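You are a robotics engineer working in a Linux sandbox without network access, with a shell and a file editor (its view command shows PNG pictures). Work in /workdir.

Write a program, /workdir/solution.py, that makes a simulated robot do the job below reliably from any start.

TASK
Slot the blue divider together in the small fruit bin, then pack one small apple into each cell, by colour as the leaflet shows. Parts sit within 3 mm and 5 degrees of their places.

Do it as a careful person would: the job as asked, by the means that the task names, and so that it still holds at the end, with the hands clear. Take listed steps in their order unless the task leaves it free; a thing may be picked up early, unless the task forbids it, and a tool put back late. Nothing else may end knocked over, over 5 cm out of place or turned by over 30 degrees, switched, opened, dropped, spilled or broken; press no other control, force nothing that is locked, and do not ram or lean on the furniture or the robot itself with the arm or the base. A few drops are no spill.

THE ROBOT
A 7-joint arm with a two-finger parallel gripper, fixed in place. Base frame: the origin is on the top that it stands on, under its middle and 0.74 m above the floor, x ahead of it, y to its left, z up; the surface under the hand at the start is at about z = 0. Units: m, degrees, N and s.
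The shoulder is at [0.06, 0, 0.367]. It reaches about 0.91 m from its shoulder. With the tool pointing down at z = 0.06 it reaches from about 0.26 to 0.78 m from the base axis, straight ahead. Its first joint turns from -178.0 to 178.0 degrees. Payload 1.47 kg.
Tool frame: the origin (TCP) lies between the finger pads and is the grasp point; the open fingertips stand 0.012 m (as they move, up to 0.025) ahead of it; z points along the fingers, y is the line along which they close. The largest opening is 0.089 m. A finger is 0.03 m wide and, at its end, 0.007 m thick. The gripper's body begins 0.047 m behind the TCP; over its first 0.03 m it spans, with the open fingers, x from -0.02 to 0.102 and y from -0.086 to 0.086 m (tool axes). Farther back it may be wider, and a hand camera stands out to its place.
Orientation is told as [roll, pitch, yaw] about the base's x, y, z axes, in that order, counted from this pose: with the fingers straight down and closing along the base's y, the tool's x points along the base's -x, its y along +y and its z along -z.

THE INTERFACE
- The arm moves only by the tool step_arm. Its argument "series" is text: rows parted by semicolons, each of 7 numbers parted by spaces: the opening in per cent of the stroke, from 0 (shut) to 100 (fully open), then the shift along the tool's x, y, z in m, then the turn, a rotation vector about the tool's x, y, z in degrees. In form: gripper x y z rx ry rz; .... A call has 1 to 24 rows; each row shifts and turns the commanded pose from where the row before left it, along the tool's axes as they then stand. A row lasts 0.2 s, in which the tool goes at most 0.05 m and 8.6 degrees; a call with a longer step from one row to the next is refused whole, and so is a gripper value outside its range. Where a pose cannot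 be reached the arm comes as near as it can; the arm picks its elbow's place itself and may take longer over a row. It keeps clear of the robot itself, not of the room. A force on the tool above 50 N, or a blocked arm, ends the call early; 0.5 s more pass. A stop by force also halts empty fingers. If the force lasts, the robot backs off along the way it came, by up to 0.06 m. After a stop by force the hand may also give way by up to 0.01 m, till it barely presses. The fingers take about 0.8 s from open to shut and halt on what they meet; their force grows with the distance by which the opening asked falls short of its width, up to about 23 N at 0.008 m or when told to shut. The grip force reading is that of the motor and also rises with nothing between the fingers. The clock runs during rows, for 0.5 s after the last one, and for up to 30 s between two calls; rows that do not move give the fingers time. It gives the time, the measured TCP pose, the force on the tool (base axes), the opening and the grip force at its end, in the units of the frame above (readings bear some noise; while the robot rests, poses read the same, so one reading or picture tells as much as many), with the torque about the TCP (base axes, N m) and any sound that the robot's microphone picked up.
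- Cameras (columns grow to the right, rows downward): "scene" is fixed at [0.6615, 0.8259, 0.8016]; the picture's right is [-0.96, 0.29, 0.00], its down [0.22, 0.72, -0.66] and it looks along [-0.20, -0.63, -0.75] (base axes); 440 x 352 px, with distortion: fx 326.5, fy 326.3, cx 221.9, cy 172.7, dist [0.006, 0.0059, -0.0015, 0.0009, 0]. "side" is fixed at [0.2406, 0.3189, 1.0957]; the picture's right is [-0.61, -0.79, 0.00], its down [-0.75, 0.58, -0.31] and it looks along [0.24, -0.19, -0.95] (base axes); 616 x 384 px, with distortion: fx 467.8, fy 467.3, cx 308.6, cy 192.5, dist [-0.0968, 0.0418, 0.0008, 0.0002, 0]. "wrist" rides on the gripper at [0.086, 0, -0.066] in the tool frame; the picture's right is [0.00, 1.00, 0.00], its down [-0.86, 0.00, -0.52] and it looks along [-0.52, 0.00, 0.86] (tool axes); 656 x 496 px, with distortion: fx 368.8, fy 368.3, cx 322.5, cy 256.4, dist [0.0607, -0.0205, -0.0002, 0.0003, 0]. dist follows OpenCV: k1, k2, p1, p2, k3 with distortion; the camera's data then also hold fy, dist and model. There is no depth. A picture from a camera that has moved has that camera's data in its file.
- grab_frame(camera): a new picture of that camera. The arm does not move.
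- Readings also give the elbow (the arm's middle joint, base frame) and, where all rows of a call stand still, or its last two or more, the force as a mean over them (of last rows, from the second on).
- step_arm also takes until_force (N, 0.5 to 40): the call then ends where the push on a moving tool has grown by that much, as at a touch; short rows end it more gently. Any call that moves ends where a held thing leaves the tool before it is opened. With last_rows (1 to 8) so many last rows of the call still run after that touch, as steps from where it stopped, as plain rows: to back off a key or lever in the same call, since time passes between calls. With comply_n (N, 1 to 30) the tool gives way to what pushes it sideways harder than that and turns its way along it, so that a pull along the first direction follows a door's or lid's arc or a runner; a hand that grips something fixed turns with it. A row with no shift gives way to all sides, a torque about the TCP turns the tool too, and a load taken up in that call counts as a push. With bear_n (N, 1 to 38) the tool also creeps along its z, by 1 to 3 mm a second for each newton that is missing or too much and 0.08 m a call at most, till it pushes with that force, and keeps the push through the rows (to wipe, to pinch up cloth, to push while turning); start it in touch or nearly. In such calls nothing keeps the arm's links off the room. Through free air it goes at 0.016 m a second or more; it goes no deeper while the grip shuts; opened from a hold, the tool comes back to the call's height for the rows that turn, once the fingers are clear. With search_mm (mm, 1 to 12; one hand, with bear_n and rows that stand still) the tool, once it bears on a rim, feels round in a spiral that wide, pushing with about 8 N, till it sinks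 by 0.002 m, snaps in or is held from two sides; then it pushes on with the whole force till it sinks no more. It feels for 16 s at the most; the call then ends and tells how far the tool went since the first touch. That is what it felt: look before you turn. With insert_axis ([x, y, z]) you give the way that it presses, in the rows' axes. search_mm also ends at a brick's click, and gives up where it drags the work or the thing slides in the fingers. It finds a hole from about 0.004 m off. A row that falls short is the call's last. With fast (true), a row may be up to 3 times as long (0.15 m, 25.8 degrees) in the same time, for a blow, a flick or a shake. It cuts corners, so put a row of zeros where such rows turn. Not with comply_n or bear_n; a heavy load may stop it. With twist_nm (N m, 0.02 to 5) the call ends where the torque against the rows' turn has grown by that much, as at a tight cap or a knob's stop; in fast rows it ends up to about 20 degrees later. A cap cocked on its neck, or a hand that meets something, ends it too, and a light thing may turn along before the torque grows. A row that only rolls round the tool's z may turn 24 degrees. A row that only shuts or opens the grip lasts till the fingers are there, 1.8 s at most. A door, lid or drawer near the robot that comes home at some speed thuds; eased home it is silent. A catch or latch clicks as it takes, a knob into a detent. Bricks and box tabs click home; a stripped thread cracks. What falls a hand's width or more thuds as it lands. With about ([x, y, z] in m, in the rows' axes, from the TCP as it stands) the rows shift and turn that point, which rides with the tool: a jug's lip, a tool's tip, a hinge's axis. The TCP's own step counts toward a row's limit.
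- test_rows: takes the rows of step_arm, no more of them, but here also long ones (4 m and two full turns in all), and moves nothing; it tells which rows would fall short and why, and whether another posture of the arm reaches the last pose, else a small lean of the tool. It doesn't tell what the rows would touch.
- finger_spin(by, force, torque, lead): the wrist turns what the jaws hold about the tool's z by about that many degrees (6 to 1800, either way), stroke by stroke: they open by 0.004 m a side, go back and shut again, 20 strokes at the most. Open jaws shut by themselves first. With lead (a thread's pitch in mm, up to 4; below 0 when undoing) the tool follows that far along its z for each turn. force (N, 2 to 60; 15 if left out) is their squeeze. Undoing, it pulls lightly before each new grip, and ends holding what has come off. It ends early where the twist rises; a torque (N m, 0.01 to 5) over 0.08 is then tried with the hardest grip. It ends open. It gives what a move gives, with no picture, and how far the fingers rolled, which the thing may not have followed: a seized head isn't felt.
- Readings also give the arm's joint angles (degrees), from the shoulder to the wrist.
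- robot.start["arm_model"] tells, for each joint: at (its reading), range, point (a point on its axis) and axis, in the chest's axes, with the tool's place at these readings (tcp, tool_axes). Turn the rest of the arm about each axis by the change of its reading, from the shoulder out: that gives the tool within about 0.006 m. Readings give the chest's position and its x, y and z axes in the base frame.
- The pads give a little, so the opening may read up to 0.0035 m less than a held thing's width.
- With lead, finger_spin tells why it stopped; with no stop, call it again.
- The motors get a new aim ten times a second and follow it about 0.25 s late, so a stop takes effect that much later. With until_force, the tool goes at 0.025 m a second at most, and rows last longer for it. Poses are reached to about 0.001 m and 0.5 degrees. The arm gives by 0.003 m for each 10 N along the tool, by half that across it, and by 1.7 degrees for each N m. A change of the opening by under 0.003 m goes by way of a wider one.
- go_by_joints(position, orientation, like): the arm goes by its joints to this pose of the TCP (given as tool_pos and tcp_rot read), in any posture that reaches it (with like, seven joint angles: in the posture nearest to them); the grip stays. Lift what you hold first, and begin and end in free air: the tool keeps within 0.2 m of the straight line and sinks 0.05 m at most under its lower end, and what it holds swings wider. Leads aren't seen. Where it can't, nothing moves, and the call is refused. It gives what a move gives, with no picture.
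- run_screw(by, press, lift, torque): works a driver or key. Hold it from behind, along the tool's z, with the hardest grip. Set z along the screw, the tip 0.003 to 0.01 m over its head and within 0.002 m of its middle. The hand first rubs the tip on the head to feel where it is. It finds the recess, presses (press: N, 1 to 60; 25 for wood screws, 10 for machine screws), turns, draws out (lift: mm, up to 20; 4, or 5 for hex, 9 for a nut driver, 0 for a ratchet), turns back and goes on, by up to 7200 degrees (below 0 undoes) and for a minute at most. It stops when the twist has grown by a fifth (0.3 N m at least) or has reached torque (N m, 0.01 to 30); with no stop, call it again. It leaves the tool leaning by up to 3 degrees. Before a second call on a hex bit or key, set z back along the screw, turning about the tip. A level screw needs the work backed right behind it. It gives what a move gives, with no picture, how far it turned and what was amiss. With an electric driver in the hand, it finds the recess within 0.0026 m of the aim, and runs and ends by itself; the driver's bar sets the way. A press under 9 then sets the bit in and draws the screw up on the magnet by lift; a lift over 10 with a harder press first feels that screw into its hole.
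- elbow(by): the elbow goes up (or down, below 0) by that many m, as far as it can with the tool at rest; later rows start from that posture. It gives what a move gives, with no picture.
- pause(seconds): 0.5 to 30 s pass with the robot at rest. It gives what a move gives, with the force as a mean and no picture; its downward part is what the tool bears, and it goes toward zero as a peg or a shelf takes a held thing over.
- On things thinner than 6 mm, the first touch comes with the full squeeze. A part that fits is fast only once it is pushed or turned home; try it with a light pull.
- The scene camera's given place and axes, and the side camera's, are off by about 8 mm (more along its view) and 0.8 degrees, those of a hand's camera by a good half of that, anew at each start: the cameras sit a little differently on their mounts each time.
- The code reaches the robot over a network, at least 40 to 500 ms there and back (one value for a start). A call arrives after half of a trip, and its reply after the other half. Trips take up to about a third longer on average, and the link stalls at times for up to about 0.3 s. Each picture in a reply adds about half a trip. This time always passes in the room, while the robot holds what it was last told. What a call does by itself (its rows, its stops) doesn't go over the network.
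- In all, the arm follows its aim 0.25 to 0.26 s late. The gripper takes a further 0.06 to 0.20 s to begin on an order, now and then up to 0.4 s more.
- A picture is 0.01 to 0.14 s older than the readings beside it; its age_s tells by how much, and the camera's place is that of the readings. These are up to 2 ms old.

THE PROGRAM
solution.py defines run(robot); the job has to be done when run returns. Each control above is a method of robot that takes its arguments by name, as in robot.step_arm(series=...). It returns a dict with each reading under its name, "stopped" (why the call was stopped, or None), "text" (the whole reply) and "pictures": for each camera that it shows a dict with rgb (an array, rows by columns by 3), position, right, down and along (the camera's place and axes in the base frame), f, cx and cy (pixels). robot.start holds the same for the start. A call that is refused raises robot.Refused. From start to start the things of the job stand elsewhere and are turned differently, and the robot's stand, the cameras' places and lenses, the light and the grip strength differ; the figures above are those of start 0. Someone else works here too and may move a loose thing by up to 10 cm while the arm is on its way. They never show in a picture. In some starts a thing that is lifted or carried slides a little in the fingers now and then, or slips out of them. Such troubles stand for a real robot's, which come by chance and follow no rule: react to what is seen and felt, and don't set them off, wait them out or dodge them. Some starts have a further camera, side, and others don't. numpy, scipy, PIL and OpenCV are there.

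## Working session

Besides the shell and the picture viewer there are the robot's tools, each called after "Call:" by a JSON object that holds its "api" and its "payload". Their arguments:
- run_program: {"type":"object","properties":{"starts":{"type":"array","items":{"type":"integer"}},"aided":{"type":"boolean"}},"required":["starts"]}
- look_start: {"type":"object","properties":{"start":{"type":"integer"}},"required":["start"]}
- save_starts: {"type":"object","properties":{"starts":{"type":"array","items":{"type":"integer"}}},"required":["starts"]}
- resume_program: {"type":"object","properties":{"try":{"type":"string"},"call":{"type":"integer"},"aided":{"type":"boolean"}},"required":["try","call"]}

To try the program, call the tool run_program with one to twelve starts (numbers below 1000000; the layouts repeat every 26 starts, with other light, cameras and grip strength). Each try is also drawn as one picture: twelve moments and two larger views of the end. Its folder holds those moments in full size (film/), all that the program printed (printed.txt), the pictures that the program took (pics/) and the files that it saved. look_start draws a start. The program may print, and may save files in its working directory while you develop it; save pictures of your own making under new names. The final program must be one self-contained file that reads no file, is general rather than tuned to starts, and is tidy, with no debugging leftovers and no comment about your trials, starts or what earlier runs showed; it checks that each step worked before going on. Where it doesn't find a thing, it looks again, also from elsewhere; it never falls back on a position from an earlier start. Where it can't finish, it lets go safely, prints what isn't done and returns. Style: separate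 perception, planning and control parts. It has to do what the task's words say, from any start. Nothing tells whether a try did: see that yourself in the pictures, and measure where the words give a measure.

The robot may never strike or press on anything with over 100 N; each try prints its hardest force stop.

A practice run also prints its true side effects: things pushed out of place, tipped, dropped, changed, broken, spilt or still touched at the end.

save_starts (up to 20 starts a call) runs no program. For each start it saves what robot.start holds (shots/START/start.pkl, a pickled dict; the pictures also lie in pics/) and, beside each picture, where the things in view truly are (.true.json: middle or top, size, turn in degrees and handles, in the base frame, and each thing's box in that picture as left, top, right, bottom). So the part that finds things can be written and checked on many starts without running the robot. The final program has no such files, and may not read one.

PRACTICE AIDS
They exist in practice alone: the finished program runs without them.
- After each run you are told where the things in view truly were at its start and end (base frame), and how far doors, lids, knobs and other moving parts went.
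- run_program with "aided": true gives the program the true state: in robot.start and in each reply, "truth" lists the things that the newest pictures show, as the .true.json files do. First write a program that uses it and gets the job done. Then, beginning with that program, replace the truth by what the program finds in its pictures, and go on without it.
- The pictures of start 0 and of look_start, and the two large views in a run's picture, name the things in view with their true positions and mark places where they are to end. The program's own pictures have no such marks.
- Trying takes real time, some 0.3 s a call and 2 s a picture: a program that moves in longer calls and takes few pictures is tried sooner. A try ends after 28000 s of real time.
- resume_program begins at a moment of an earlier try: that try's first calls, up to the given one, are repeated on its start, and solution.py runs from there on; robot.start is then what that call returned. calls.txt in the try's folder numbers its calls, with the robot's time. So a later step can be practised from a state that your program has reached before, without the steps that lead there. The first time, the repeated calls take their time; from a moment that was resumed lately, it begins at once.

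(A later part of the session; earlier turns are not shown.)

View /tmp/m.png

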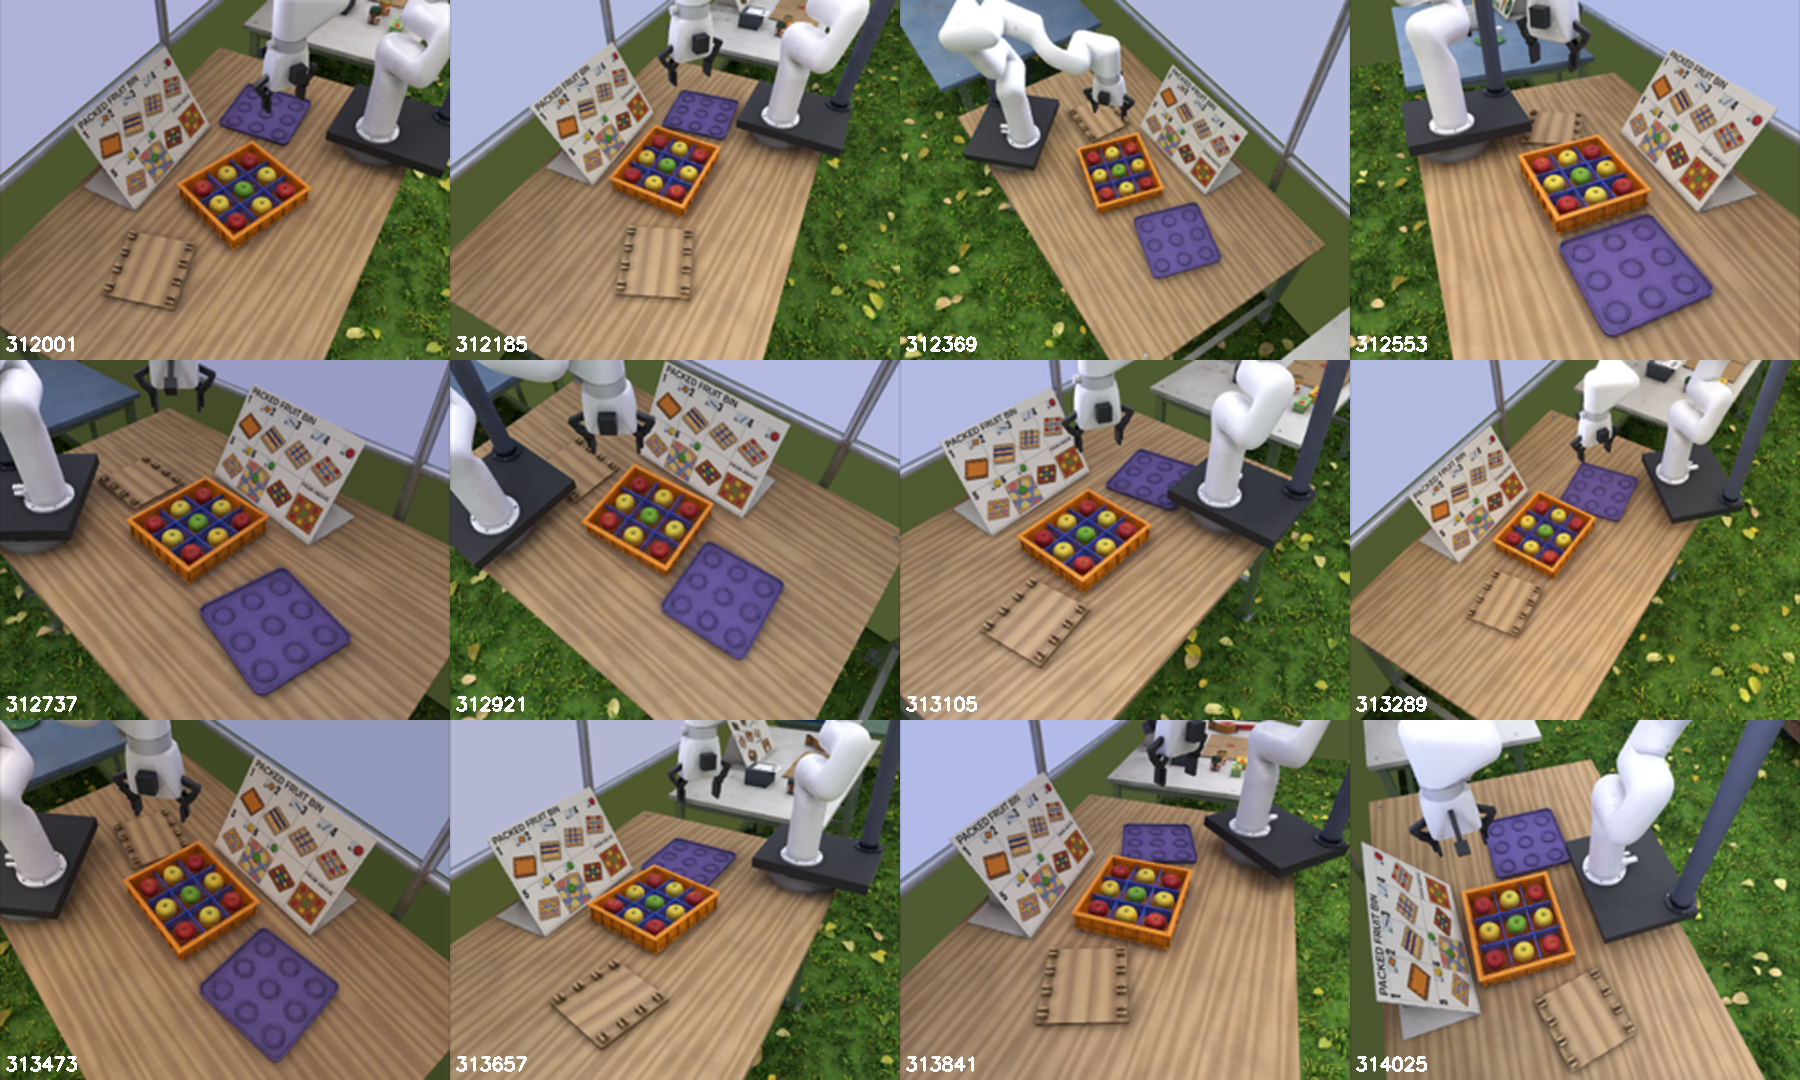

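```bash
cd /workdir && for s in 312737 312921; do echo == $s; head -2 runs/057_start$s/calls.txt | cut -c1-200; grep -n -i -B3 -A2 "left the tool\|thud" runs/057_start$s/calls.txt | cut -c1-220; done; grep -il thud runs/056_*/calls.txt runs/057_*/calls.txt; md5sum solution.py runs/057_start312737/solution.py
```

```text
== 312737
1 1.0 s step_arm
2 2.6 s go_by_joints
== 312921
1 0.8 s step_arm
2 2.6 s go_by_joints
854e7d6a8158f628e9c3c08325a1641a  solution.py
854e7d6a8158f628e9c3c08325a1641a  runs/057_start312737/solution.py
```

View /workdir/runs/057_start312737/film.png

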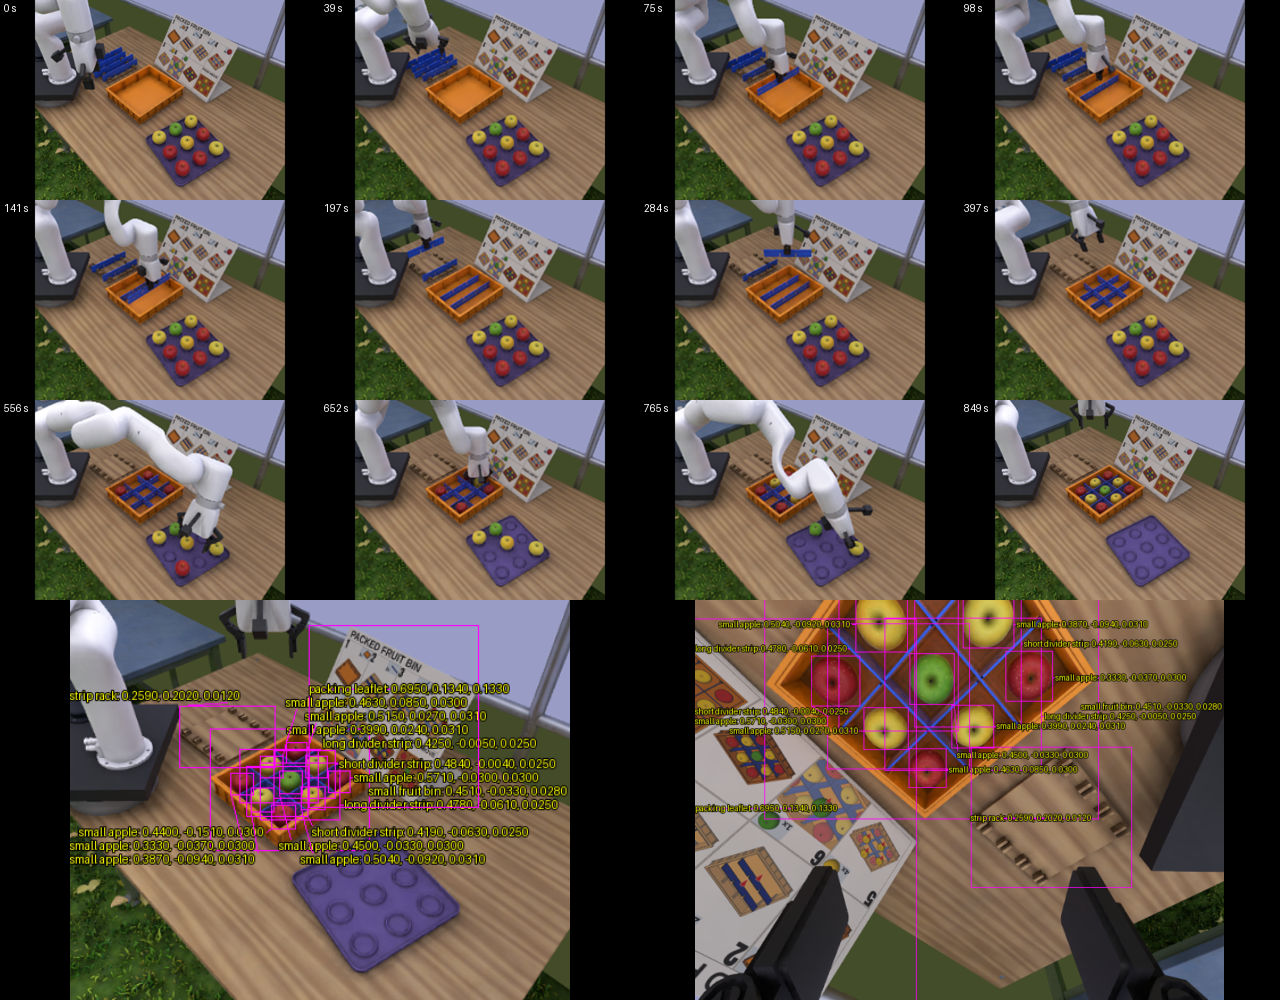

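View /workdir/runs/057_start312921/film.png

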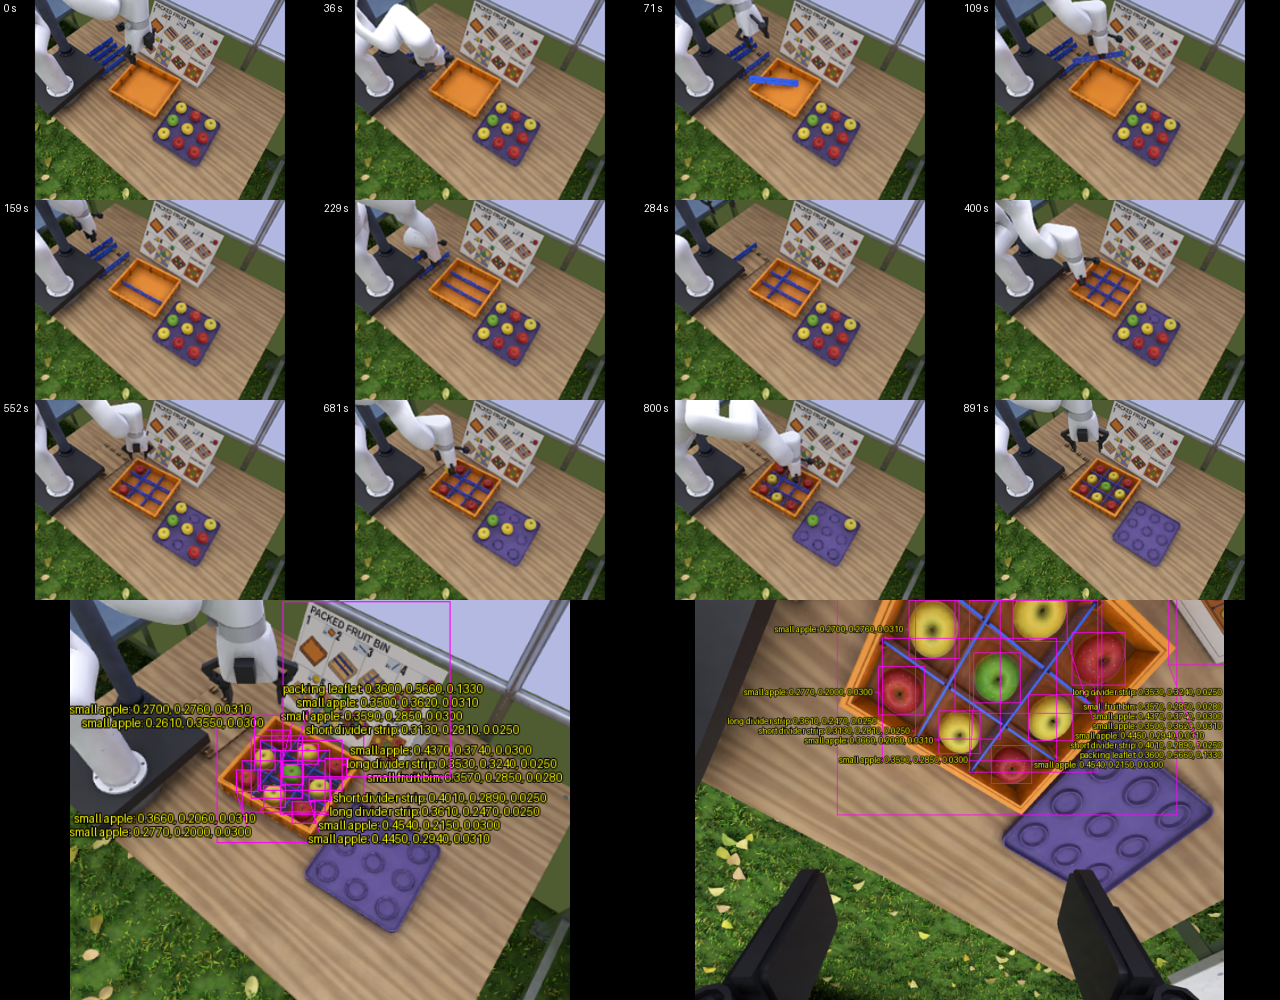

